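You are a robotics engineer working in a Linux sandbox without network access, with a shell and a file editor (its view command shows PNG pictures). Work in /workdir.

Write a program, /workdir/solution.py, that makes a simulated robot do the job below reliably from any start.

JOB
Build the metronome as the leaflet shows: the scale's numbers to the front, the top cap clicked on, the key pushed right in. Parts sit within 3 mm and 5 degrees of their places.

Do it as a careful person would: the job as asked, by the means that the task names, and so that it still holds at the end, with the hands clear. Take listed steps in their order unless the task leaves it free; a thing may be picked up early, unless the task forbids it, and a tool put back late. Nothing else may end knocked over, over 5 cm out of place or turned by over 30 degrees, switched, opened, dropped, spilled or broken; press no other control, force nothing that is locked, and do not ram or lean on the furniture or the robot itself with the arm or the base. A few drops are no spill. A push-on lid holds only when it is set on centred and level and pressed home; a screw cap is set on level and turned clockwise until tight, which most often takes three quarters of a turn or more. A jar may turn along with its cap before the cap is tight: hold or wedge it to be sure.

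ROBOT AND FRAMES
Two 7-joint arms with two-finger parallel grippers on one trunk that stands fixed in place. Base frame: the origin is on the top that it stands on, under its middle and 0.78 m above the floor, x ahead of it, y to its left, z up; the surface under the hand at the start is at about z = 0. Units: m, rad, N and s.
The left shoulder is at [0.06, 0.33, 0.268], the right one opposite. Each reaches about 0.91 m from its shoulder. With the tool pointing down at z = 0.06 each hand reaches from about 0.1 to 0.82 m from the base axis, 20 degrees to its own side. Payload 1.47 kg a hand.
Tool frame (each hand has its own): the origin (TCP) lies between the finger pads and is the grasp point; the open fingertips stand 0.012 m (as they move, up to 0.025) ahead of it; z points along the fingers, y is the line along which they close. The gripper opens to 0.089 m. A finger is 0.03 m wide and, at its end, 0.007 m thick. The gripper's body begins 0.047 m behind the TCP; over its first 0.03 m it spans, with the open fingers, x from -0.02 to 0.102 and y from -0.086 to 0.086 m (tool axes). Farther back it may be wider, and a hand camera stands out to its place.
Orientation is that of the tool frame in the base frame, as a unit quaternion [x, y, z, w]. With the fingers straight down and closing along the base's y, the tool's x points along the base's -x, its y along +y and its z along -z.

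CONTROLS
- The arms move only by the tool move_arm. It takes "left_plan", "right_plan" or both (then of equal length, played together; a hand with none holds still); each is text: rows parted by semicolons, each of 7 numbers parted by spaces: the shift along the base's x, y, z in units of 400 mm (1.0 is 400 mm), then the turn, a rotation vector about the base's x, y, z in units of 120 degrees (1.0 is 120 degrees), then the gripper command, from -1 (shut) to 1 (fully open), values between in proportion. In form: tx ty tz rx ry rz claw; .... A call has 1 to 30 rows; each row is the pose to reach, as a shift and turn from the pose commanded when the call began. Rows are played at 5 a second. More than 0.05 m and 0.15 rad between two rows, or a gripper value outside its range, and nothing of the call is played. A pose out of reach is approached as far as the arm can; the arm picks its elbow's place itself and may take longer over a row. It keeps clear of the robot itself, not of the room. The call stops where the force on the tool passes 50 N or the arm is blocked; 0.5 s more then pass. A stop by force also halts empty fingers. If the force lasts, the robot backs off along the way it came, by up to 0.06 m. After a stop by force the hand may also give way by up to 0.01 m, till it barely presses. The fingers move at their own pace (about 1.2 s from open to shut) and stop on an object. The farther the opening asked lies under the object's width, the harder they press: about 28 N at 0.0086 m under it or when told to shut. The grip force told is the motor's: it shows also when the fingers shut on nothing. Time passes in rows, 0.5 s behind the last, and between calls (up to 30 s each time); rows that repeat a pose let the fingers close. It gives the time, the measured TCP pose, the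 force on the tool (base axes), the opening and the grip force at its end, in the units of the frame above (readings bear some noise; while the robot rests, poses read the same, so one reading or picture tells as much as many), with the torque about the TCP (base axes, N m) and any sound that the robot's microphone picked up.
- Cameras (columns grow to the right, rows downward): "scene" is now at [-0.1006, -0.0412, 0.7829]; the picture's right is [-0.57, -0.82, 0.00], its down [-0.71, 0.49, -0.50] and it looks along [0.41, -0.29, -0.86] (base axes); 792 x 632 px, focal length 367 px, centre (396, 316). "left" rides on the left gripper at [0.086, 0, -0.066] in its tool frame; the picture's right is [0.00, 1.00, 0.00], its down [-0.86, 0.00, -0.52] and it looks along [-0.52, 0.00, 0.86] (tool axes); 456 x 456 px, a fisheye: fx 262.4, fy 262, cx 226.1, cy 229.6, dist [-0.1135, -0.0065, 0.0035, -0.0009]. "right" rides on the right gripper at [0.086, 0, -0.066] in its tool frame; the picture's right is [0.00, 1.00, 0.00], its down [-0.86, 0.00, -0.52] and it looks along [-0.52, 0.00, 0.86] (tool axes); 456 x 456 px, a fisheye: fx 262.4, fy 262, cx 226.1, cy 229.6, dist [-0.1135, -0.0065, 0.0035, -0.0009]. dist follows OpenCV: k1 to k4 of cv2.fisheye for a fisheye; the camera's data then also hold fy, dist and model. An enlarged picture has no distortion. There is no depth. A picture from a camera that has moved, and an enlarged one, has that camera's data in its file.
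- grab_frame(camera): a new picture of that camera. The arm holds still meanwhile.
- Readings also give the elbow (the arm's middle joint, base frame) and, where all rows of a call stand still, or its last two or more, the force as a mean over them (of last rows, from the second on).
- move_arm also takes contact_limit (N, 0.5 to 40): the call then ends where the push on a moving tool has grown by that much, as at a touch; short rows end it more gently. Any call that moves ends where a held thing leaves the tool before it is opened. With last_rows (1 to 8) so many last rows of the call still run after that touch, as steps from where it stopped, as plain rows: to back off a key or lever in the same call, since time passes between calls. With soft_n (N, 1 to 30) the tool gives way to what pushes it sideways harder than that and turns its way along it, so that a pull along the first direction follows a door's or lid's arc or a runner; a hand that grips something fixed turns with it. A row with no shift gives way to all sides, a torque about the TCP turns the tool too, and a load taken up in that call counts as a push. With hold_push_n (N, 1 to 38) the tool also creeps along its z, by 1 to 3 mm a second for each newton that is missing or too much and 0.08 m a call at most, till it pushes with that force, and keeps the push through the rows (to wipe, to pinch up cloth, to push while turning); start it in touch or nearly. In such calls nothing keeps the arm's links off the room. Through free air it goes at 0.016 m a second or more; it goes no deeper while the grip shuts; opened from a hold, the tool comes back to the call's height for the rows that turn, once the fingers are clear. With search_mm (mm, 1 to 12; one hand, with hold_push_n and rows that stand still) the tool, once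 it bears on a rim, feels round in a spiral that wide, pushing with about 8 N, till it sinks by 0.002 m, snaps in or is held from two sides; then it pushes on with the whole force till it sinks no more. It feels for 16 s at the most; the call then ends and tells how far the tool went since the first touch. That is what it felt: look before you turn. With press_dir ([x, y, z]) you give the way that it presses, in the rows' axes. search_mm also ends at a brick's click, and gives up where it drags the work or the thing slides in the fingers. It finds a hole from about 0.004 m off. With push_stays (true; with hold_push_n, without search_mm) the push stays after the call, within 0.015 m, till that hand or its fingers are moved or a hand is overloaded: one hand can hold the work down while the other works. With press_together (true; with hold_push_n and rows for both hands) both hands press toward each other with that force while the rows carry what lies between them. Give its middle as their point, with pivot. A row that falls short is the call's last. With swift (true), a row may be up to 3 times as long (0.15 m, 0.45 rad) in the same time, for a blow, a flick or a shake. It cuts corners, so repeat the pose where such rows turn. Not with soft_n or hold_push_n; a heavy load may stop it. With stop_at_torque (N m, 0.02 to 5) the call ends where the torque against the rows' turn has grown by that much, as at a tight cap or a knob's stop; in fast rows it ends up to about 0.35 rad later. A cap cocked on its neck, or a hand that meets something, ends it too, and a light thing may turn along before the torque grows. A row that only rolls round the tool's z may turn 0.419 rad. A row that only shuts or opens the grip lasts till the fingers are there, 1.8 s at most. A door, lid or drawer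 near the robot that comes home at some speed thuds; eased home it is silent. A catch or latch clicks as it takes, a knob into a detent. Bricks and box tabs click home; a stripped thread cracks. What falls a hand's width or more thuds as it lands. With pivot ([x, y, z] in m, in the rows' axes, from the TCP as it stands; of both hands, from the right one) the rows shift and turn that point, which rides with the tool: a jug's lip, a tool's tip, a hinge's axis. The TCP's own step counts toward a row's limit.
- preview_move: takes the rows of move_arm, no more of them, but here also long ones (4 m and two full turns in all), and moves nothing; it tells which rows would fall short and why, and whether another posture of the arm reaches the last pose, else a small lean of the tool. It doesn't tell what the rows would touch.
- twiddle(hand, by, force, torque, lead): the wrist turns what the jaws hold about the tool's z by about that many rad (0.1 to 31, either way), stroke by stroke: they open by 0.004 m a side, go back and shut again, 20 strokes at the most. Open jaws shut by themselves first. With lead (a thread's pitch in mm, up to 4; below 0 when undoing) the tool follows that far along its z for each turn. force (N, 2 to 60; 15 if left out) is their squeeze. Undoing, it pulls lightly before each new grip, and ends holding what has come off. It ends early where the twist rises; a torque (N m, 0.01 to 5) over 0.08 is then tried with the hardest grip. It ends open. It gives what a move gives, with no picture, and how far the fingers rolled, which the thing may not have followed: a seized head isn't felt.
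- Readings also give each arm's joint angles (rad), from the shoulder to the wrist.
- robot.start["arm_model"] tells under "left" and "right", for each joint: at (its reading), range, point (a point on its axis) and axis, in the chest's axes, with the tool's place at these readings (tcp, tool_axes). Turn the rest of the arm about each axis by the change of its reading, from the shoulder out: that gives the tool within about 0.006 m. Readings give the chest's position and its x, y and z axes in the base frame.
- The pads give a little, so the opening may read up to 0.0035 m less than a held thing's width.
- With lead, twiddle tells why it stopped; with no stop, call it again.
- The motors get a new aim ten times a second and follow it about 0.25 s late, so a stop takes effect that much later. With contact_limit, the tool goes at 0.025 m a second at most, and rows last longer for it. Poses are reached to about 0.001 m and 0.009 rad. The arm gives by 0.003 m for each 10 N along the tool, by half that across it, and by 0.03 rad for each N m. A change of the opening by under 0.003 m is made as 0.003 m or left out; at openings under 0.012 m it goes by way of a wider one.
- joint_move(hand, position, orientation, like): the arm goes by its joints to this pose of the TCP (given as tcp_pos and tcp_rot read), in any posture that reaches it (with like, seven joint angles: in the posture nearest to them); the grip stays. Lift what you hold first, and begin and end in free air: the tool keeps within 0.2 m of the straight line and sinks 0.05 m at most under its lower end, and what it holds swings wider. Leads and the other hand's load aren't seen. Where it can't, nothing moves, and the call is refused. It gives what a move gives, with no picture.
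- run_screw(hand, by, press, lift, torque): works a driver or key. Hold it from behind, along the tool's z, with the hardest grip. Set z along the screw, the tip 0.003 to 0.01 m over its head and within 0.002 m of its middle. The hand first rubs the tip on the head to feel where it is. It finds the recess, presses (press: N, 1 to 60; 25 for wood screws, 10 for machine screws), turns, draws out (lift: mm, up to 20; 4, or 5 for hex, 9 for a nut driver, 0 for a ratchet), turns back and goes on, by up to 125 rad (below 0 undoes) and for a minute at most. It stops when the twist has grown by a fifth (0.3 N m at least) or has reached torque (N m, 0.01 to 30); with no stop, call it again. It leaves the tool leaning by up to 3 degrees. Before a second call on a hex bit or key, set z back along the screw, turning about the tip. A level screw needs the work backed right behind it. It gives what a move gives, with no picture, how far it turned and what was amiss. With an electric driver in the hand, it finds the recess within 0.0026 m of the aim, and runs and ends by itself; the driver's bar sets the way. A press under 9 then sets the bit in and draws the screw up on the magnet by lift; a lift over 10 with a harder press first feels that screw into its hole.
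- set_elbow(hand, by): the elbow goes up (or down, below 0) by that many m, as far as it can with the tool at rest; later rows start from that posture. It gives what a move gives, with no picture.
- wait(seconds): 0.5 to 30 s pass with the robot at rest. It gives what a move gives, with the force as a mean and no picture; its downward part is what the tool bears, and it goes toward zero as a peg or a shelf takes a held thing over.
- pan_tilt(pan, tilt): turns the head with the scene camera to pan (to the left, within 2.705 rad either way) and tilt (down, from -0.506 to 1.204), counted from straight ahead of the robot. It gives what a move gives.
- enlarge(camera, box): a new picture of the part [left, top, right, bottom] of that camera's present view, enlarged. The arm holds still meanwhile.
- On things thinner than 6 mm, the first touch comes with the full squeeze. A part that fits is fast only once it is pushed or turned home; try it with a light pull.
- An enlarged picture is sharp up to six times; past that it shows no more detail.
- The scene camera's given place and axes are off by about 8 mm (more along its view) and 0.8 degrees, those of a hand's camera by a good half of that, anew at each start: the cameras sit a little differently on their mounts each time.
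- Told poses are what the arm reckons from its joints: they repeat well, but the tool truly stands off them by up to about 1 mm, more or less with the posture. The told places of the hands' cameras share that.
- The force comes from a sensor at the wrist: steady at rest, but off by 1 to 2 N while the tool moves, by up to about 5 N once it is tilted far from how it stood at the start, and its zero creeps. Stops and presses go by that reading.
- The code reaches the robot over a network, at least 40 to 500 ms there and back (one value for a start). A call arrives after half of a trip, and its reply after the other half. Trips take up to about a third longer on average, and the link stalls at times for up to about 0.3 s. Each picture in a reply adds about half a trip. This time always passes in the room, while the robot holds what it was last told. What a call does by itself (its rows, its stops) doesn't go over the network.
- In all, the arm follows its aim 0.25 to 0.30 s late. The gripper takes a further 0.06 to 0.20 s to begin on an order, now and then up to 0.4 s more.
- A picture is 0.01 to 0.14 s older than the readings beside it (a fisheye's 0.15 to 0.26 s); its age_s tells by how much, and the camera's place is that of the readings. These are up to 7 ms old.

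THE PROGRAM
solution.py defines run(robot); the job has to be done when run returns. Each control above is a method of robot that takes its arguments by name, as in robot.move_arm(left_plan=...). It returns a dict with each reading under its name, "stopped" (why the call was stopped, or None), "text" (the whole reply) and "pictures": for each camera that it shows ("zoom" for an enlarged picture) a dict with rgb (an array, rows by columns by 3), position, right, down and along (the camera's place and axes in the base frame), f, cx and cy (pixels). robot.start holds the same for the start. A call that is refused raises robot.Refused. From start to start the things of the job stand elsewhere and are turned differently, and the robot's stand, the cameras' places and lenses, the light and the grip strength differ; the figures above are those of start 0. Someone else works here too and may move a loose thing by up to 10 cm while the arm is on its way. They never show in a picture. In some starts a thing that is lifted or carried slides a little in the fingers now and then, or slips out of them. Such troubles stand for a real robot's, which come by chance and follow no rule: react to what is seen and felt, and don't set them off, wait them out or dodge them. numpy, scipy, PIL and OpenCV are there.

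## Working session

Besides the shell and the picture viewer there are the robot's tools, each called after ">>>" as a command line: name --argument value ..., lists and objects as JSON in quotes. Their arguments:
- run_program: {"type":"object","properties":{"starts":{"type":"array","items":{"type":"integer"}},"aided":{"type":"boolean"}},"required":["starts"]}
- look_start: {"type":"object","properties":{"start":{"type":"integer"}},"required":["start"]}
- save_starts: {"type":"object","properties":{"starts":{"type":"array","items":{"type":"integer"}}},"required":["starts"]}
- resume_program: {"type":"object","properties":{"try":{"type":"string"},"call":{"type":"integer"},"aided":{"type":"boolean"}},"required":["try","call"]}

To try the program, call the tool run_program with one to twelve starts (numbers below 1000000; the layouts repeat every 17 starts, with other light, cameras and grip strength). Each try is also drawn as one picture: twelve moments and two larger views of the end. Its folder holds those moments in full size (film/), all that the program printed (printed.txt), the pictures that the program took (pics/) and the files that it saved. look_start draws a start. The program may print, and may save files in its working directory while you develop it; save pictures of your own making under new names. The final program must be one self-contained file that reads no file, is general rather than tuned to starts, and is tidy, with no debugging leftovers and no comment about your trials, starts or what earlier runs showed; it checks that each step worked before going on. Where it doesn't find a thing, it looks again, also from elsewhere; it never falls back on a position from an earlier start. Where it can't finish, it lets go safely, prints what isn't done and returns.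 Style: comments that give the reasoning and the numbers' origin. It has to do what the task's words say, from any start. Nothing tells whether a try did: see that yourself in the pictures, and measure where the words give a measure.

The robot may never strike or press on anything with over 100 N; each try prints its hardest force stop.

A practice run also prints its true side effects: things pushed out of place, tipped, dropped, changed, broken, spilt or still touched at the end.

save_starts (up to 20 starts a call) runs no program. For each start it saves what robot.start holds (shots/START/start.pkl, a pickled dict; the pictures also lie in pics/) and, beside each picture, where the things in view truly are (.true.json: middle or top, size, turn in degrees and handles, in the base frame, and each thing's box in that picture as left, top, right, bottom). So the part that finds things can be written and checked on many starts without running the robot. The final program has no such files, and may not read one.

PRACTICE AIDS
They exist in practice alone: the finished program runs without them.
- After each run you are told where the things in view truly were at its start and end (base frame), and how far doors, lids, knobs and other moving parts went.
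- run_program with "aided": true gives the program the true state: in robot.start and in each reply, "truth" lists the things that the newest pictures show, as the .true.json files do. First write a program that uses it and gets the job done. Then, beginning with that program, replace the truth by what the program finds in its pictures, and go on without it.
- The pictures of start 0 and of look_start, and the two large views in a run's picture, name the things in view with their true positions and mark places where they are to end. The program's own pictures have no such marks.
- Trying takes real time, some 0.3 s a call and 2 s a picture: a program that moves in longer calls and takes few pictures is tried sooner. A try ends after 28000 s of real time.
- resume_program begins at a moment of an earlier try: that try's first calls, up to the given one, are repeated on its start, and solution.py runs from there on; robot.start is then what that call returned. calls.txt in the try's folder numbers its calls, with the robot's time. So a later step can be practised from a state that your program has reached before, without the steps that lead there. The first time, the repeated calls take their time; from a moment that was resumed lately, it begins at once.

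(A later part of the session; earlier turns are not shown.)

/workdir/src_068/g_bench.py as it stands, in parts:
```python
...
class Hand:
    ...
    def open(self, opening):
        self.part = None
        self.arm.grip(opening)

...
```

```bash
cd /workdir && cat src/j_job.py
```

```text
# ----------------------------------------------------------------------- job

GIVE = 0.4 * MM         # of the arm and the pads together, for each newton of push
PEGS = (14 * MM, 0)     # their middle on the plinth
PEG_PLAY = 2.2 * DEG    # how far the movement can turn on them, either way
ASIDES = np.array([(0, 0), (0, -2), (1.7, 1), (-1.7, 1), (1.7, -1), (-1.7, -1), (0, 2)]) * MM
TRIES = 12              # for each part


class Job:
    def __init__(self, robot):
        self.bench = Bench(robot)
        self.hand = Hand(robot, self.bench)
        self.arm = self.hand.arm
        self.helper = Helper(robot)
        self.eyes = Eyes(robot, self.bench, self.hand, self.helper)
        self.rod_thrown = False

    def over(self, part, tool):
        """The tool's pose, raised till the fingers are clear over the part and what stands by it."""
        if part.name == "key" and abs(tool[2, 1]) > 0.3:    # rolled about its wing, they go back along themselves
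            return tool @ shift(z=-0.04)
        top = max(other.corners()[:, 2].max() for other in self.bench.kit
                  if other is part or other.fitted and part.at_seat())
        return shift(z=max(top + 1.5 * CLEAR - apply(tool, hand_skin(0.018))[:, 2].min(), 0)) @ tool

    def grasp(self, part, grip):
        """Looks at the part from over it and again from around it, and shuts the fingers on it."""
        hand, seated = self.hand, part.at_seat()
        self.arm.set_opening(max(grip.opening, 0.05))
        hand.travel(self.over(part, part.pose @ grip.pose))
        if not (part.astray or seated and (part.slim or part.roll)):
            self.eyes.see(part)
        if seated and part.name == "key" and part.misfit(part.nose)[1] > 3 * DEG:
            part.pose = part.goal(part.left_to_go())    # the fingers set it straight as they shut
        tool = part.pose @ grip.pose
        self.arm.set_opening(grip.opening)
        hand.slide(self.over(part, tool), rest=2)
        if not grip.low or seated:
            hand.slide(tool, 0.005, rest=1, contact_limit=5)
        elif hand.slide(shift(z=5 * MM) @ tool, 0.005, rest=1, contact_limit=5):
            if not hand.slide(shift(z=-1.5 * MM) @ tool, 0.5 * MM, contact_limit=2):
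                hand.slide(at_height(self.arm.aim, self.arm.pose[2, 3] + 0.3 * MM))
        note("down", inv(tool) @ self.arm.pose, self.arm.force) if part.astray else None
        if norm(place_of(tool) - place_of(self.arm.pose)) > 2.5 * MM:
            raise Trouble("the fingers met something over the %s" % part.name)
        if not (part.astray or seated):
            self.eyes.see(part, part.look_alikes)
        hand.close_on(part, grip)

    def rake(self, part):
        """Pushes a part out of a corner with the shut fingertips."""
        hand, (tool, way) = self.hand, self.bench.plan_rake(part)
        self.arm.set_opening(0)
        hand.travel(self.over(part, tool))
        if not hand.slide(tool, MM, contact_limit=2):
            hand.slide(at_height(self.arm.aim, self.arm.pose[2, 3] + 0.5 * MM))
        note("rake", inv(self.bench.board) @ self.arm.pose, inv(tool) @ self.arm.pose, way / MM, self.arm.force)
        hand.slide_by(way, 0.003, contact_limit=3)
        note("raked", inv(self.bench.board) @ self.arm.pose, self.arm.force)
        hand.slide_by(-4 * MM * unit(way))
        hand.slide(self.over(part, self.arm.aim), 0.006)
        part.pose, part.last_held, part.dead_ends = None, part.pose, []

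    def draw_out(self, part):
        """Draws a key that is part way in back, till it is clear of the case."""
        if part.name == "key" and part.misfit(part.nose)[0] < 0.052:
            self.hand.slide_by(part.goal()[:3, 1] * (part.left_to_go() - 0.056), 0.002)

    def lift(self, part):
        """Lifts the part clear of the mat or its holder, even if it slides on the way."""
        hand = self.hand
        self.draw_out(part)
        if self.bench.in_holder(part, part.pose):
            hand.slide_by(0.055 * part.pose[:3, 2] * np.sign(part.pose[2, 2]), 0.006, rest=2)
        else:
            hand.slide_by((0, 0, 0.03 if part.astray else 0.012), 0.006, rest=2)
        height = part.corners()[:, 2].min()
        self.eyes.see_held(must=not hand.grip.makeshift)
        slid = height - part.corners()[:, 2].min()
        if slid > 5 * MM:
            hand.slide_by((0, 0, slid), 0.006)
        part.astray = False

    def feel_for_hole(self, way, free):
        """Lets the arm's own search find a hole. That moves the aim, which the force then tells."""
        arm, aim = self.arm, self.arm.aim
        self.hand.play([aim] * 3, hold_push_n=5, search_mm=3, press_dir=way.tolist())
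        if not arm.reply["stopped"]:
            arm.aim = moved_to(aim, place_of(arm.pose) + GIVE * (free - arm.force))

    def touches(self, part, goal, way, depth):
        """Moves the held part along way toward goal till it touches, and yields the force in free air.

        Where it stops on the hole's rim, depth short of goal, the scale or the rod
        is slid about. That would drag at what stands by then, so the later parts
        are drawn back instead, and tried 2 mm aside.
        """
        hand, stick = self.hand, part.name in ("scale", "rod")
        slid = stick and not hand.grip.makeshift

        def short():
            return (apply(goal, part.nose) - apply(part.pose, part.nose)) @ way

        start, across = short(), np.array([goal[:3, 0], np.cross(way, goal[:3, 0])])
        for aside in ASIDES[:1 if slid else None] @ across * (0.45 if stick else 1):
            self.arm.trim()
            hand.slide(shift(*aside - short() * way) @ goal @ inv(hand.hold), 0.006, rest=1)
            free = self.arm.force
            # The end of the way is slow: a jolt of 20 mm a second would throw the scale or the rod over.
            if short() < 0.02 or hand.slide_by(way * (short() - 0.019), 0.004, contact_limit=3.5):
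                hand.slide_by(way * (short() + 6 * MM), MM, contact_limit=3.5)
            note("left", short() / MM, "force", self.arm.force - free, "at", inv(goal) @ part.pose)
            if slid and abs(short() - depth) < 2.5 * MM:
                self.feel_for_hole(way, free)
                note("search", "at", inv(goal) @ part.pose)
            yield free
            if abs(short() - depth) > 2.5 * MM:
                break
            hand.slide_by(-4 * MM * way, 0.002)
        hand.slide_by(way * (short() - start), 0.004)

    def level_key(self, key):
        """Lays the key's nose on the floor of the case's slot, to learn its height.

        The camera looks down on the key, and can't tell whether it has sagged.
        """
        hand, sill = self.hand, (0, 28 * MM, 0)
        for rise in np.array((0, 4, -4, 8, -8, 12)) * MM:
            outside, inside = (shift(z=rise) @ key.goal(short) @ inv(hand.hold) for short in (0.054, 0.035))
            hand.slide(outside, 0.006, rest=1)
            if hand.slide(inside, 0.002, rest=1, contact_limit=2.5):
                # The slot is 9 mm higher than the key is thick, and has the hole behind its middle.
                hand.slide_by((0, 0, -9 * MM), 0.6 * MM, contact_limit=2)
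                sag = apply(key.pose - key.goal(), sill)[2] + 4.5 * MM
                note("sag", sag / MM, rise / MM, bool(self.arm.reply["stopped"]))
                # It swings about the pads, which are as far behind its middle as the sill is ahead.
                swing = turn(*key.pose[0, :3] * -sag / (2 * sill[1]))
                hand.hold = hand.hold @ shift(y=-sill[1]) @ swing @ shift(*sill)
                hand.taken, key.pose = hand.hold, self.arm.pose @ hand.hold
                return
            hand.slide(outside, 0.006)
        raise Trouble("the key does not find the slot in the case")

    def set_down(self, part, place):
        """Lowers the held part onto the mat or into its holder."""
        into_holder = part.holder_shape and self.bench.in_holder(part, place)
        depth = part.holder_shape.corners[:, 2].max() if into_holder else 0
        for _ in range(4):
            self.hand.travel(shift(z=depth + 0.015) @ place @ inv(self.hand.hold))
            if into_holder:
                holder = Part("holder", part.holder_shape)
                holder.pose = shift(*place_of(place)) @ turn(z=yaw_of(place))
                self.eyes.line_up(part, shift(z=depth) @ place, holder)
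                place = holder.pose
            else:
                self.eyes.see_held(must=False)
            for _ in self.touches(part, place, np.array([0, 0, -1.0]), depth):
                if not depth and not self.arm.reply["stopped"]:     # it is higher in the fingers than it seemed
                    self.hand.slide_by((0, 0, -0.03), MM, contact_limit=3.5)
                if not depth or part.pose[2, 3] - place[2, 3] < depth - 8 * MM:
                    return
        raise Trouble("the %s does not go into its holder" % part.name)

    def insert(self, part):
        """Leads the held part into its seat and presses it. Returns whether it felt home."""
        for attempt in range(4 if part.slim else 3):
            mouth = part.goal(part.depth)
            self.hand.travel(mouth @ part.hover @ inv(self.hand.hold))
            self.eyes.line_up(part, mouth, part.base)
            if part.left_to_go() < part.depth + 4 * MM:     # it has slid down on the way
                continue
            goal = part.goal()
            if part.name == "key":
                self.level_key(part)
                skin = apply(goal @ inv(self.hand.hold), hand_skin(self.hand.width))
                if self.bench.gap(skin[skin[:, 2] > 0.1], CLEAR, part) < 6 * MM:
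                    self.draw_out(part)
                    raise Trouble("the key has swung so far that the camera would meet the case")
            if part.name == "weight":
                # It passes the scale's top 3.6 mm off; the rod's tip finds its hole from 2 mm.
                back = apply(inv(part.base.goal()) @ part.goal(part.depth), part.nose)[0] - 2.2 * MM
                goal = goal @ shift(-max(back, 0))
            for free in self.touches(part, goal, goal[:3, :3] @ part.way, part.depth):
                # A push fit bears on its rim even when it is rightly placed.
                if part.left_to_go() < part.depth + {"cap": 1, "key": attempt}.get(part.name, -1.5) * MM:
                    home = self.press(part, free)
                    # Far past its seat, it has gone down beside the hole. The key may have slid in the fingers.
                    if ((home or part.left_to_go() < min(3 * MM, part.depth - MM))
                            and (part.left_to_go() > -5 * MM or part.name == "key")):
                        return home
            self.draw_out(part)
        raise Trouble("the %s does not go in" % part.name)

    def press(self, part, free):
        """Pushes the held part on in small steps. Returns whether it felt home.

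        free is the force that was read in free air.
        """
        way = part.goal()[:3, :3] @ part.way

        def push_on(by):
            load = self.arm.force - free
            aside = load - way * (load @ way)
            if part.name == "key" and part.left_to_go() < part.depth - 3 * MM:
                # A quarter of the push, downward, keeps the movement from tipping on its pegs.
                # Past 2 mm of that, it would be the key that gives way in the fingers.
                sunk = apply(part.goal() - part.pose, part.nose)[2]
                aside[2] = np.clip(aside[2] + 0.25 * load @ way, -3 * (sunk < 2 * MM), 0.5)
            self.hand.slide_by(way * by + 0.4 * GIVE * aside, 0.8 * MM)
            push = (free - self.arm.force) @ way
            self.helper.push_back(push, self.arm.reply)
            profile.append("%.1f:%.0f%s" % (part.left_to_go() / MM, push, self.arm.reply.get("heard", "")))
            return push

        profile = []
        self.arm.heard, felt, push, stalls, home = "", [], 0, 0, False
        part.presses += 1
        sliding = min(1 + 5 * part.presses, 30)
        for _ in range(30):
            left = part.left_to_go()
            felt.append((left, push))
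            # At a stop, 4.5 N more move the hand by under a mm.
            firm = any(push - before > 4.5 and there - left < MM for there, before in felt)
            if part.name == "cap":
                most, home = min(10 + 9 * part.presses, 37), "snap" in self.arm.heard and push > 14
            elif part.name == "key":
                sliding = max(sliding, push) if left > 2.5 * MM else sliding
                most = min(sliding + 11 if left < part.depth - 4 * MM else 11 + 5 * part.presses, 37)
                home = left < 2.5 * MM and firm and push > sliding + 6
            else:
                most, home = 6, left < 2.5 * MM and push > 5
            stalls += push > most
            if home or stalls > 3 or left < -9 * MM:
                break
            push = push_on(min(1.5 * MM, GIVE * (most + 3 - push)))
        for _ in range(12):
            if push < 2.5:
                break
            push = push_on(-GIVE * min(push - 1, 6))
        note("press", *profile, "force", self.arm.force - free, home, inv(part.goal()) @ part.pose)
        return home or "snap" in self.arm.heard

    def stance(self, part):
        """The pose in which a part with play in its seat is let go.

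        The rod can't stand on its round foot: it leans by 1.9 degrees in its bush,
        which takes the weight 3.3 mm aside. The key's push will turn the movement
        on its pegs, and so take the bush 2 mm to the left. So the rod's foot is
        pushed there at once, and the rod is leaned to the right against that, at
        first also a little to the front, so that the weight passes the scale.
        """
        if part.name == "rod":
            turned = turn_about(apply(self.bench["plinth"].pose, (*PEGS, 0)), -PEG_PLAY)
            left = apply(inv(part.goal()), place_of(turned @ part.ideal()))[1] + MM
            return part.goal() @ shift(y=np.clip(left, MM, 3.5 * MM)) @ turn(1.4 * DEG, -0.35 * DEG)
        if part.name == "weight":
            return part.base.goal() @ turn(1.6 * DEG) @ part.seat
        return part.goal()

    def settle(self, part):
        """Brings the held part into its stance and loosens the fingers, so that it comes to rest between them."""
        hand = self.hand
        if part.name in ("weight", "case"):
            hand.slide(at_height(self.arm.aim, self.arm.pose[2, 3] + MM))
        if part.name in ("rod", "weight"):
            self.eyes.see_held(must=False)
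            if not part.at_seat():
                raise Trouble("the %s is beside its seat" % part.name)
        stance = self.stance(part)
        tool = at_height(stance @ inv(hand.hold), self.arm.pose[2, 3])
        hand.slide(tool, 0.6 * MM, rest=1)
        hand.slide_by(0.7 * (place_of(tool) - place_of(self.arm.pose)), rest=1)
        if part.name in ("weight", "case"):
            hand.slide_by((0, 0, -3 * MM), 0.4 * MM, contact_limit=2)
        note("settle", inv(stance) @ part.pose, self.arm.force)
        hand.open(hand.width + 3.5 * MM)
        hand.slide(self.arm.aim, rest=5)
        part.pose = stance
        if part.name == "weight":
            part.base.pose = stance @ inv(part.seat)

    def roll_key(self, key):
        """Turns the seated key toward the upright wing that the leaflet shows."""
        angles, key.roll = np.linspace(0, key.next_roll() - key.roll, 16), key.next_roll()
        self.hand.play([key.pose @ turn(y=angle) @ inv(key.pose) @ self.arm.aim for angle in angles])
        note("rolled", key.roll / DEG, self.arm.force)

    def turn_movement(self):
        """Draws the movement round to its other stop by the held key, for a rod that leans to the left."""
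        # The key first takes up 2 degrees of play in its hole, and is then set straight in that.
        for pivot, by in ((PEGS, 2 * PEG_PLAY + 2.5 * DEG), ((-4 * MM, -12 * MM), -2.5 * DEG)):
            pivot = apply(self.bench["plinth"].pose, (*pivot, 0))
            self.hand.play([turn_about(pivot, angle) @ self.arm.aim for angle in np.linspace(0, by, 16)])
            note("steer", by / DEG, self.arm.force)

    def let_go(self, part):
        self.hand.open(self.hand.grip.opening)
        self.hand.slide(self.over(part, self.arm.aim), rest=1)
        self.helper.withdraw()

    def fit_part(self, part):
        """Moves the part one step on: to a better place for taking it, into its seat, or home in it."""
        seated = part.at_seat()
        if part.name == "scale" and part.tumbled and not seated:
            self.eyes.read_scale(part)
        if part.name == "cap" and tilt_of(part.pose) < 10 * DEG and not seated:
            self.eyes.read_cap(part)
        if seated and -60 * DEG < part.roll < 0:
            # Two strokes turn a flat key by 70 degrees. The fingers do the rest as they shut on its wing.
            part.roll = -MOST_ROLL
            part.pose = moved_to(part.goal(), place_of(part.pose))
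        move = self.bench.plan(part)
        if not move:
            self.rake(part)
            return
        grip, part.pose, place = move
        if not seated:
            part.roll = -grip.roll
        grip.rank += part.astray        # should it fail, another one is tried next
        note("==", part.name, part.grips.index(grip), seated, place is not None and inv(self.bench.board) @ place)
        self.grasp(part, grip)
        if not seated:
            self.lift(part)
        if place is not None:
            self.set_down(part, place)
            self.let_go(part)
            if self.bench.in_holder(part, place):
                part.pose, part.last_held = place, None
            elif tilt_of(place) > DEG:
                part.pose, part.last_held = None, place
            return
        if part.name == "key":
            self.helper.set_against(self.bench["plinth"].pose)
        home = self.press(part, self.arm.force) if seated else self.insert(part)
        if part.name in ("scale", "rod", "weight", "case"):
            self.settle(part)
        else:
            if part.roll and home:
                self.roll_key(part)
            elif part.name == "key" and self.rod_thrown:
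                self.helper.withdraw()
                self.turn_movement()
            part.pose = part.goal()
        self.let_go(part)
        for thing in self.eyes.inspect(part):
            if thing is part or thing.name in ("scale", "rod"):
                thing.fitted = thing.in_place()
        note("off", part.name, part.off_centre() / MM)
        # A stop that was not felt clearly is felt for once more; the cap must be heard.
        if not home and (part.presses < 2 or part.name == "cap"):
            part.fitted = False
        if part.name == "key" and home and part.left_to_go() < 1.5 * MM:
            part.presses = 1        # should it be taken again, it needs no harder push
        if part.name == "rod" and part.presses < 3 and norm((part.pose - self.stance(part))[:3, 2]) > 1.5 * DEG:
            part.fitted = False
        if part.name == "weight" and part.presses < 4 and norm(part.off_centre()) > 2.3 * MM:
            part.fitted = False

    def free_hands(self):
        """Leaves what is held in its seat or where it was taken, and draws both hands off."""
        hand, part = self.hand, self.hand.part
        if part and not part.at_seat():
            self.set_down(part, hand.source)
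        if part:
            self.let_go(part)
        elif self.bench.board is not None:
            hand.draw_off()
        self.helper.withdraw()

    def fit_all(self):
        """Fits the loose parts in their order. After any trouble, it looks at everything anew."""
        bench, trouble = self.bench, None
        while bench.loose():
            part = bench.loose()[0]
            part.tries += 1
            if part.tries > TRIES:
                raise trouble or Trouble("the %s does not stay in its place" % part.name)
            try:
                if trouble:
                    self.free_hands()
                    self.eyes.survey([bench["plinth"], *bench.loose()])
                elif part.pose is None:
                    self.eyes.survey(bench.loose())
                if part.pose is None:
                    part.tries += 3
                    raise Trouble("the %s is not to be seen" % part.name)
                self.fit_part(part)
                trouble = None
            except Trouble as reason:
                note("TROUBLE", reason)
                print("Trying again: %s." % reason)
                trouble = reason

    def right_case(self, case):
        """Checks the case, and sets it straight if the key's push has lifted it onto a corner block."""
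        for attempt in range(3):
            self.eyes.inspect(case)
            case.fitted = case.in_place()
            if case.fitted:
                return
            if attempt < 2:
                case.astray = True
                self.grasp(case, case.grips[0])
                self.settle(case)
                self.let_go(case)
                self.bench["cap"].pose = self.bench["cap"].goal()
        raise Trouble("the case does not sit square on the plinth")

    def build(self):
        bench = self.bench
        self.helper.park()
        self.eyes.calibrate()
        self.helper.watch(bench.board)
        self.eyes.calibrate_side()
        self.fit_all()
        self.right_case(bench["case"])
        # A jolt may have thrown the rod over inside the case.
        for _ in range(2):
            off = bench["weight"].off_centre() if self.eyes.see_weight() else np.zeros(2)
            if norm(off) < 2.7 * MM or (abs(off[1]) if self.rod_thrown else off[1]) < 1.8 * MM:
                break
            self.rod_thrown, bench["key"].fitted = off[1] > 0, False
            self.fit_all()
        self.hand.travel(hand_pose(apply(bench.board, (-0.02, -0.25, 0.28)), -60 * DEG))

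    def give_up(self, reason):
        try:
            self.free_hands()
        except Trouble:
            # The part can't be taken back, so it is lowered on the spot.
            self.arm.move(shift(z=-0.3) @ self.arm.aim, 0.004, contact_limit=3)
            self.hand.open(self.arm.opening + 0.01)
            self.arm.move(shift(z=0.08) @ self.arm.aim, 0.005, contact_limit=8)
            self.helper.withdraw()
        print("Stopped: %s. Not fitted: %s." % (
            reason, ", ".join(part.name for part in self.bench.loose()) or "nothing"))


def run(robot):
    job = Job(robot)
    try:
        job.build()
        print("The metronome is built.")
    except Trouble as reason:
        job.give_up(reason)
```

```bash
cd /workdir && awk '{printf "%s:%s:%s ", $1,$2,substr($4,1,1)}' runs/069_start3016/calls.txt | fold -w 200; echo; ls runs/069_start3016/pics | head -5; ls runs/069_start3016/pics | wc -l; cat dev/pm.py
```

```text
1:1.0:m 2:7.8:m 3:8.9:m 4:10.3:m 5:12.7:m 6:15.3:m 7:18.4:m 8:18.7:e 9:28.0:m 10:30.2:m 11:30.4:e 12:33.5:m 13:33.8:e 14:37.4:m 15:37.6:e 16:41.8:m 17:42.1:e 18:46.4:m 19:46.7:e 20:49.8:m 21:50.0:e 22
:52.7:m 23:54.4:m 24:55.6:m 25:55.9:e 26:63.2:m 27:64.1:m 28:64.4:e 29:64.8:e 30:65.5:e 31:69.8:m 32:73.7:m 33:75.9:m 34:76.2:e 35:81.9:m 36:83.7:m 37:83.9:e 38:85.7:m 39:88.7:m 40:88.9:e 41:91.3:m 42
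:93.1:m 43:93.4:e 44:97.8:m 45:98.0:e 46:98.4:e 47:101.0:m 48:102.2:m 49:104.8:m 50:105.9:m 51:107.1:m 52:109.0:m 53:110.2:m 54:111.4:m 55:113.1:m 56:114.3:m 57:115.5:m 58:118.0:m 59:119.2:m 60:120.4:
m 61:121.9:m 62:123.1:m 63:124.2:m 64:129.1:m 65:130.3:m 66:131.5:m 67:133.0:m 68:134.0:m 69:135.6:m 70:137.6:m 71:142.0:m 72:145.9:m 73:148.7:m 74:148.9:e 75:153.4:m 76:157.1:m 77:158.3:m 78:158.6:e 
79:163.7:m 80:164.0:e 81:165.7:m 82:168.8:m 83:169.0:e 84:171.3:m 85:174.4:m 86:174.7:e 87:175.1:e 88:178.9:m 89:179.2:e 90:179.6:e 91:179.9:e 92:184.3:m 93:186.1:m 94:188.8:m 95:207.2:m 96:208.4:m 97
:209.9:m 98:211.1:m 99:212.7:m 100:213.9:m 101:215.8:m 102:217.8:m 103:219.6:m 104:221.5:m 105:225.9:m 106:229.2:m 107:229.5:e 108:234.0:m 109:237.8:m 110:239.0:m 111:239.2:e 112:239.6:e 113:251.4:m 1
14:253.2:m 115:253.4:e 116:255.2:m 117:258.4:m 118:258.6:e 119:261.2:m 120:264.4:m 121:264.6:e 122:265.1:e 123:269.3:m 124:269.5:e 125:269.9:e 126:270.3:e 127:273.9:m 128:275.7:m 129:281.1:m 130:282.3
:m 131:283.5:m 132:284.9:m 133:286.1:m 134:286.4:e 135:286.8:e 136:288.9:m 137:290.1:m 138:291.5:m 139:293.5:m 140:295.3:m 141:297.5:m 142:301.9:m 143:303.0:m 144:303.3:e 145:307.9:m 146:311.6:m 147:3
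12.8:m 148:313.1:e 149:313.4:e 150:322.5:m 151:323.8:m 152:324.1:e 153:325.9:m 154:327.6:m 155:327.8:e 156:330.0:m 157:331.5:m 158:331.8:e 159:332.1:e 160:337.2:m 161:340.4:m 162:340.7:e 163:341.1:e 1
64:342.8:m 165:347.3:m 166:348.9:m 167:350.2:m 168:355.9:m 169:356.2:e 170:357.9:m 171:359.9:m 172:360.1:e 173:362.2:m 174:363.8:m 175:364.0:e 176:364.4:e 177:369.7:m 178:370.7:m 179:370.9:e 180:371.3
:e 181:371.7:e 182:374.0:m 183:378.6:m 184:384.1:m 185:385.3:m 186:386.6:m 187:388.1:m 188:389.1:m 189:389.5:e 190:389.8:e 191:391.6:m 192:392.7:m 193:394.5:m 194:396.1:m 195:398.1:m 196:399.7:m 197:4
02.1:m 198:406.3:m 199:407.4:m 200:407.7:e 201:412.1:m 202:415.9:m 203:417.0:m 204:417.3:e 205:417.6:e 206:425.8:m 207:427.5:m 208:429.3:m 209:433.7:m 210:435.5:m 211:436.6:m 212:437.8:m 213:439.4:m 2
14:440.3:m 215:440.7:e 216:441.1:e 217:442.9:m 218:444.0:m 219:445.8:m 220:447.4:m 221:449.3:m 222:450.9:m 223:453.3:m 224:457.4:m 225:458.6:m 226:458.8:e 227:463.2:m 228:468.1:m 229:469.5:m 230:471.5
:m 231:475.8:m 232:479.5:m 233:480.5:m 234:480.7:e 235:482.3:e 236:498.1:m 237:499.1:m 238:499.4:e 239:506.5:m 240:511.5:m 241:511.8:e 242:517.0:m 243:518.0:m 244:519.8:m 245:524.2:m 246:525.9:m 247:5
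27.1:m 248:528.2:m 249:529.6:m 250:530.6:m 251:531.6:m 252:531.9:e 253:532.2:e 254:534.0:m 255:535.1:m 256:536.8:m 257:538.4:m 258:540.3:m 259:541.9:m 260:544.2:m 261:548.5:m 262:549.6:m 263:549.9:e 2
64:554.5:m 265:558.2:m 266:559.4:m 267:559.7:e 268:560.0:e 269:568.1:m 270:571.9:m 271:574.9:m 272:575.1:e 273:576.8:m 274:579.3:m 275:579.6:e 276:581.9:m 277:583.7:m 278:583.9:e 279:599.3:m 280:604.4
:m 281:606.4:m 282:606.7:e 283:607.1:e 284:609.3:m 285:616.0:m 286:619.4:m 287:624.8:m 288:625.9:m 289:627.1:m 290:628.5:m 291:629.6:m 292:630.6:m 293:631.9:m 294:633.1:m 295:634.9:m 296:636.4:m 297:6
38.4:m 298:640.0:m 299:641.7:m 300:646.0:m 301:647.1:m 302:647.4:e 303:651.9:m 304:655.6:m 305:656.8:m 306:657.1:e 307:664.9:m 308:670.6:m 309:671.6:m 310:671.8:e 311:682.3:m 312:682.6:e 313:684.3:m 3
14:686.5:m 315:686.8:e 316:688.9:m 317:690.6:m 318:690.9:e 319:706.5:m 320:711.0:m 321:711.2:e 322:711.6:e 323:713.8:m 324:715.2:m 325:720.2:m 326:721.4:m 327:722.5:m 328:723.7:m 329:724.9:m 330:726.3
:m 331:727.4:m 332:729.0:m 333:730.6:m 334:731.9:m 335:732.9:m 336:734.6:m 337:736.2:m 338:743.8:m 339:744.0:e 340:748.5:m 341:752.3:m 342:753.4:m 343:753.7:e 344:770.9:m 345:778.0:m 346:778.2:e 347:7
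79.9:m 348:782.5:m 349:782.7:e 350:784.9:m 351:788.1:m 352:788.3:e 353:791.5:m 354:795.5:m 355:797.7:m 356:803.2:m 357:812.7:m 358:812.9:e 359:813.3:e 360:815.2:m 361:818.1:m 362:821.0:m 363:822.3:m 3
64:824.1:m 365:826.5:m 366:827.8:m 367:829.0:m 368:830.0:m 369:831.1:m 370:832.1:m 371:833.3:m 372:834.4:m 373:835.6:m 374:836.6:m 375:837.8:m 376:839.0:m 377:839.9:m 378:841.1:m 379:842.0:m 380:843.2
:m 381:844.4:m 382:845.6:m 383:846.7:m 384:847.9:m 385:849.1:m 386:850.2:m 387:851.4:m 388:852.4:m 389:853.5:m 390:854.5:m 391:856.1:m 392:857.6:m 393:858.6:m 394:860.1:m 395:861.1:m 396:862.5:m 397:8
63.5:m 398:864.6:m 399:865.6:m 400:867.4:m 401:872.0:m 402:873.2:m 403:875.2:m 404:879.0:m 405:881.6:m 406:885.8:m 407:889.5:m 408:890.5:m 409:890.7:e 410:893.7:m 411:893.9:e 412:902.1:m 413:902.3:e 4
14:906.6:m 415:910.4:m 416:911.6:m 417:911.8:e 418:915.3:m 419:915.6:e 420:916.0:e 421:922.7:m 422:928.5:m 423:929.4:m 
000_left.json
000_left.png
000_right.json
000_right.png
000_scene.json
200
import sys,cv2,numpy as np
run=sys.argv[1]; cols=int(sys.argv[2]); S=int(sys.argv[3]); ims=[]
for n in sys.argv[4:]:
    im=cv2.imread(f'/workdir/runs/{run}/pics/{int(n):03d}_zoom.png'); k=S/max(im.shape[:2])
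    im=cv2.resize((255*(im/255.)**0.7).astype(np.uint8),None,fx=k,fy=k,interpolation=cv2.INTER_AREA)
    o=np.zeros((S,S,3),np.uint8); o[:im.shape[0],:im.shape[1]]=im[:S,:S]; cv2.putText(o,n,(4,14),0,0.5,(0,255,255),1); ims.append(o)
while len(ims)%cols: ims.append(ims[0]*0)
cv2.imwrite('/tmp/m.png',np.vstack([np.hstack(ims[i:i+cols]) for i in range(0,len(ims),cols)]))
```

```bash
cd /workdir && python - <<'E'
import json,glob
for s in (3016,):
    for f in sorted(glob.glob(f'runs/069_start{s}/pics/*.json')):
        j=json.load(open(f))
        print(f.split('/')[-1][:-5], [round(x*1000) for x in j['position']], [round(x,2) for x in j['along']], end=' | ')
    print(j.keys())
E
```

```text
000_left [305, -5, 506] [0.52, 0.0, -0.86] | 000_right [-18, -729, 375] [0.52, 0.0, -0.86] | 000_scene [-98, -40, 784] [0.44, -0.28, -0.85] | 010_zoom [288, -388, 422] [0.0, 0.19, -0.98] | 014_zoom [255, -281, 341] [0.07, -0.18, -0.98] | 017_zoom [262, -190, 300] [0.01, -0.66, -0.75] | 019_zoom [337, -261, 316] [-0.45, -0.26, -0.86] | 022_zoom [318, -403, 300] [-0.33, 0.57, -0.75] | 024_zoom [187, -346, 316] [0.44, 0.26, -0.86] | 027_zoom [171, 248, 504] [0.52, -0.49, -0.71] | 032_zoom [242, -507, 485] [-0.0, 0.23, -0.97] | 036_zoom [241, -191, 376] [-0.0, 0.44, -0.9] | 037_zoom [171, 248, 504] [0.52, -0.49, -0.71] | 038_zoom [171, 248, 504] [0.52, -0.49, -0.71] | 044_zoom [236, -283, 404] [0.0, -0.23, -0.97] | 048_zoom [141, -195, 164] [0.42, 0.05, -0.91] | 052_zoom [141, -195, 115] [0.42, 0.06, -0.91] | 055_zoom [142, -195, 127] [0.42, 0.06, -0.91] | 058_zoom [179, -309, 155] [0.42, 0.0, -0.91] | 059_zoom [179, -309, 155] [0.42, 0.0, -0.91] | 093_zoom [227, -384, 277] [0.23, 0.49, -0.84] | 098_zoom [215, -242, 277] [0.27, -0.47, -0.84] | 100_zoom [313, -89, 264] [-0.03, -0.52, -0.85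] | 104_zoom [314, -89, 210] [-0.03, -0.52, -0.86] | 108_zoom [315, -89, 265] [-0.03, -0.52, -0.86] | 109_zoom [171, 248, 504] [0.52, -0.49, -0.71] | 111_zoom [336, -248, 288] [-0.37, -0.38, -0.85] | 112_zoom [171, 248, 504] [0.52, -0.49, -0.71] | 113_zoom [336, -248, 288] [-0.37, -0.38, -0.85] | 132_zoom [221, -389, 357] [0.23, 0.49, -0.84] | 137_zoom [209, -237, 357] [0.27, -0.47, -0.84] | 138_zoom [171, 248, 504] [0.52, -0.49, -0.71] | 142_zoom [377, -81, 265] [-0.52, -0.15, -0.84] | 145_zoom [377, -81, 211] [-0.51, -0.16, -0.85] | 148_zoom [378, -79, 266] [-0.51, -0.16, -0.85] | 149_zoom [171, 248, 504] [0.52, -0.49, -0.71] | 152_zoom [315, -288, 279] [-0.52, 0.0, -0.85] | 153_zoom [171, 248, 504] [0.52, -0.49, -0.71] | 154_zoom [315, -288, 279] [-0.52, 0.0, -0.85] | 163_zoom [316, -311, 243] [-0.52, -0.01, -0.85] | 164_zoom [171, 248, 504] [0.52, -0.49, -0.71] | 174_zoom [205, -390, 359] [0.23, 0.49, -0.84] | 178_zoom [193, -236, 358] [0.28, -0.47, -0.84] | 179_zoom [171, 248, 504] [0.52, -0.49, -0.71] | 183_zoom [224, -212, 130] [0.52, -0.0, -0.86] | 186_zoom [225, -213, 111] [0.52, -0.0, -0.86] | 190_zoom [225, -213, 123] [0.52, -0.0, -0.86] | 191_zoom [171, 248, 504] [0.52, -0.49, -0.71] | 194_zoom [335, -210, 126] [-0.52, -0.0, -0.85] | 195_zoom [171, 248, 504] [0.52, -0.49, -0.71] | 202_zoom [326, -192, 130] [-0.5, -0.13, -0.85] | 205_zoom [326, -190, 106] [-0.5, -0.14, -0.85] | 208_zoom [326, -190, 118] [-0.5, -0.14, -0.85] | 209_zoom [171, 248, 504] [0.52, -0.49, -0.71] | 213_zoom [320, -320, 318] [-0.52, 0.04, -0.86] | 214_zoom [171, 248, 504] [0.52, -0.49, -0.71] | 215_zoom [320, -320, 317] [-0.52, 0.04, -0.86] | 223_zoom [320, -316, 225] [-0.53, 0.03, -0.85] | 225_zoom [171, 248, 504] [0.52, -0.49, -0.71] | 235_zoom [205, -392, 359] [0.23, 0.49, -0.84] | 240_zoom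 [193, -238, 359] [0.27, -0.47, -0.84] | 241_zoom [171, 248, 504] [0.52, -0.49, -0.71] | 252_zoom [317, -316, 226] [-0.52, 0.02, -0.85] | 253_zoom [171, 248, 504] [0.52, -0.49, -0.71] | 264_zoom [206, -391, 359] [0.23, 0.5, -0.84] | 272_zoom [243, -506, 485] [-0.01, 0.23, -0.97] | 273_zoom [171, 248, 504] [0.52, -0.49, -0.71] | 277_zoom [242, -191, 376] [0.0, 0.44, -0.9] | 280_zoom [235, -284, 406] [0.0, -0.22, -0.97] | 292_zoom [318, -316, 227] [-0.52, 0.03, -0.86] | 293_zoom [171, 248, 504] [0.52, -0.49, -0.71] | 303_zoom [205, -392, 358] [0.23, 0.5, -0.83] | 308_zoom [193, -238, 359] [0.27, -0.47, -0.84] | 309_zoom [171, 248, 504] [0.52, -0.49, -0.71] | 313_zoom [138, -463, 298] [0.51, -0.09, -0.86] | 316_zoom [138, -465, 258] [0.51, -0.08, -0.86] | 320_zoom [138, -465, 270] [0.51, -0.08, -0.86] | 324_zoom [339, -310, 463] [-0.52, -0.0, -0.85] | 325_zoom [339, -310, 463] [-0.52, -0.0, -0.85] | 345_zoom [223, -395, 380] [0.23, 0.5, -0.84] | 350_zoom [210, -232, 380] [0.27, -0.47, -0.84] | 354_zoom [301, -592, 305] [-0.0, 0.23, -0.97] | 356_zoom [340, -670, 141] [-0.26, 0.45, -0.86] | 360_zoom [338, -670, 112] [-0.26, 0.45, -0.86] | 363_zoom [338, -671, 124] [-0.26, 0.45, -0.86] | 366_zoom [289, -384, 338] [-0.26, 0.45, -0.85] | 367_zoom [289, -384, 338] [-0.26, 0.45, -0.85] | 385_zoom [176, -471, 434] [0.33, 0.73, -0.6] | 389_zoom [156, -158, 435] [0.4, -0.69, -0.6] | 393_zoom [214, -624, 185] [-0.02, 0.24, -0.97] | 396_zoom [215, -628, 148] [-0.02, 0.24, -0.97] | 399_zoom [218, -628, 203] [-0.03, 0.24, -0.97] | 406_zoom [254, -435, 173] [0.02, 0.24, -0.97] | 407_zoom [254, -435, 173] [0.02, 0.24, -0.97] | 458_zoom [311, -499, 239] [-0.28, 0.75, -0.6] | 460_zoom [205, -500, 239] [0.27, 0.75, -0.6] | 463_zoom [222, -391, 379] [0.23, 0.5, -0.84] | 467_zoom [210, -229, 380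] [0.27, -0.48, -0.84] | 469_zoom [178, -295, 378] [0.45, -0.12, -0.88] | 470_zoom [178, -295, 378] [0.45, -0.12, -0.88] | dict_keys(['position', 'right', 'down', 'along', 'f', 'cx', 'cy', 'age_s'])
```

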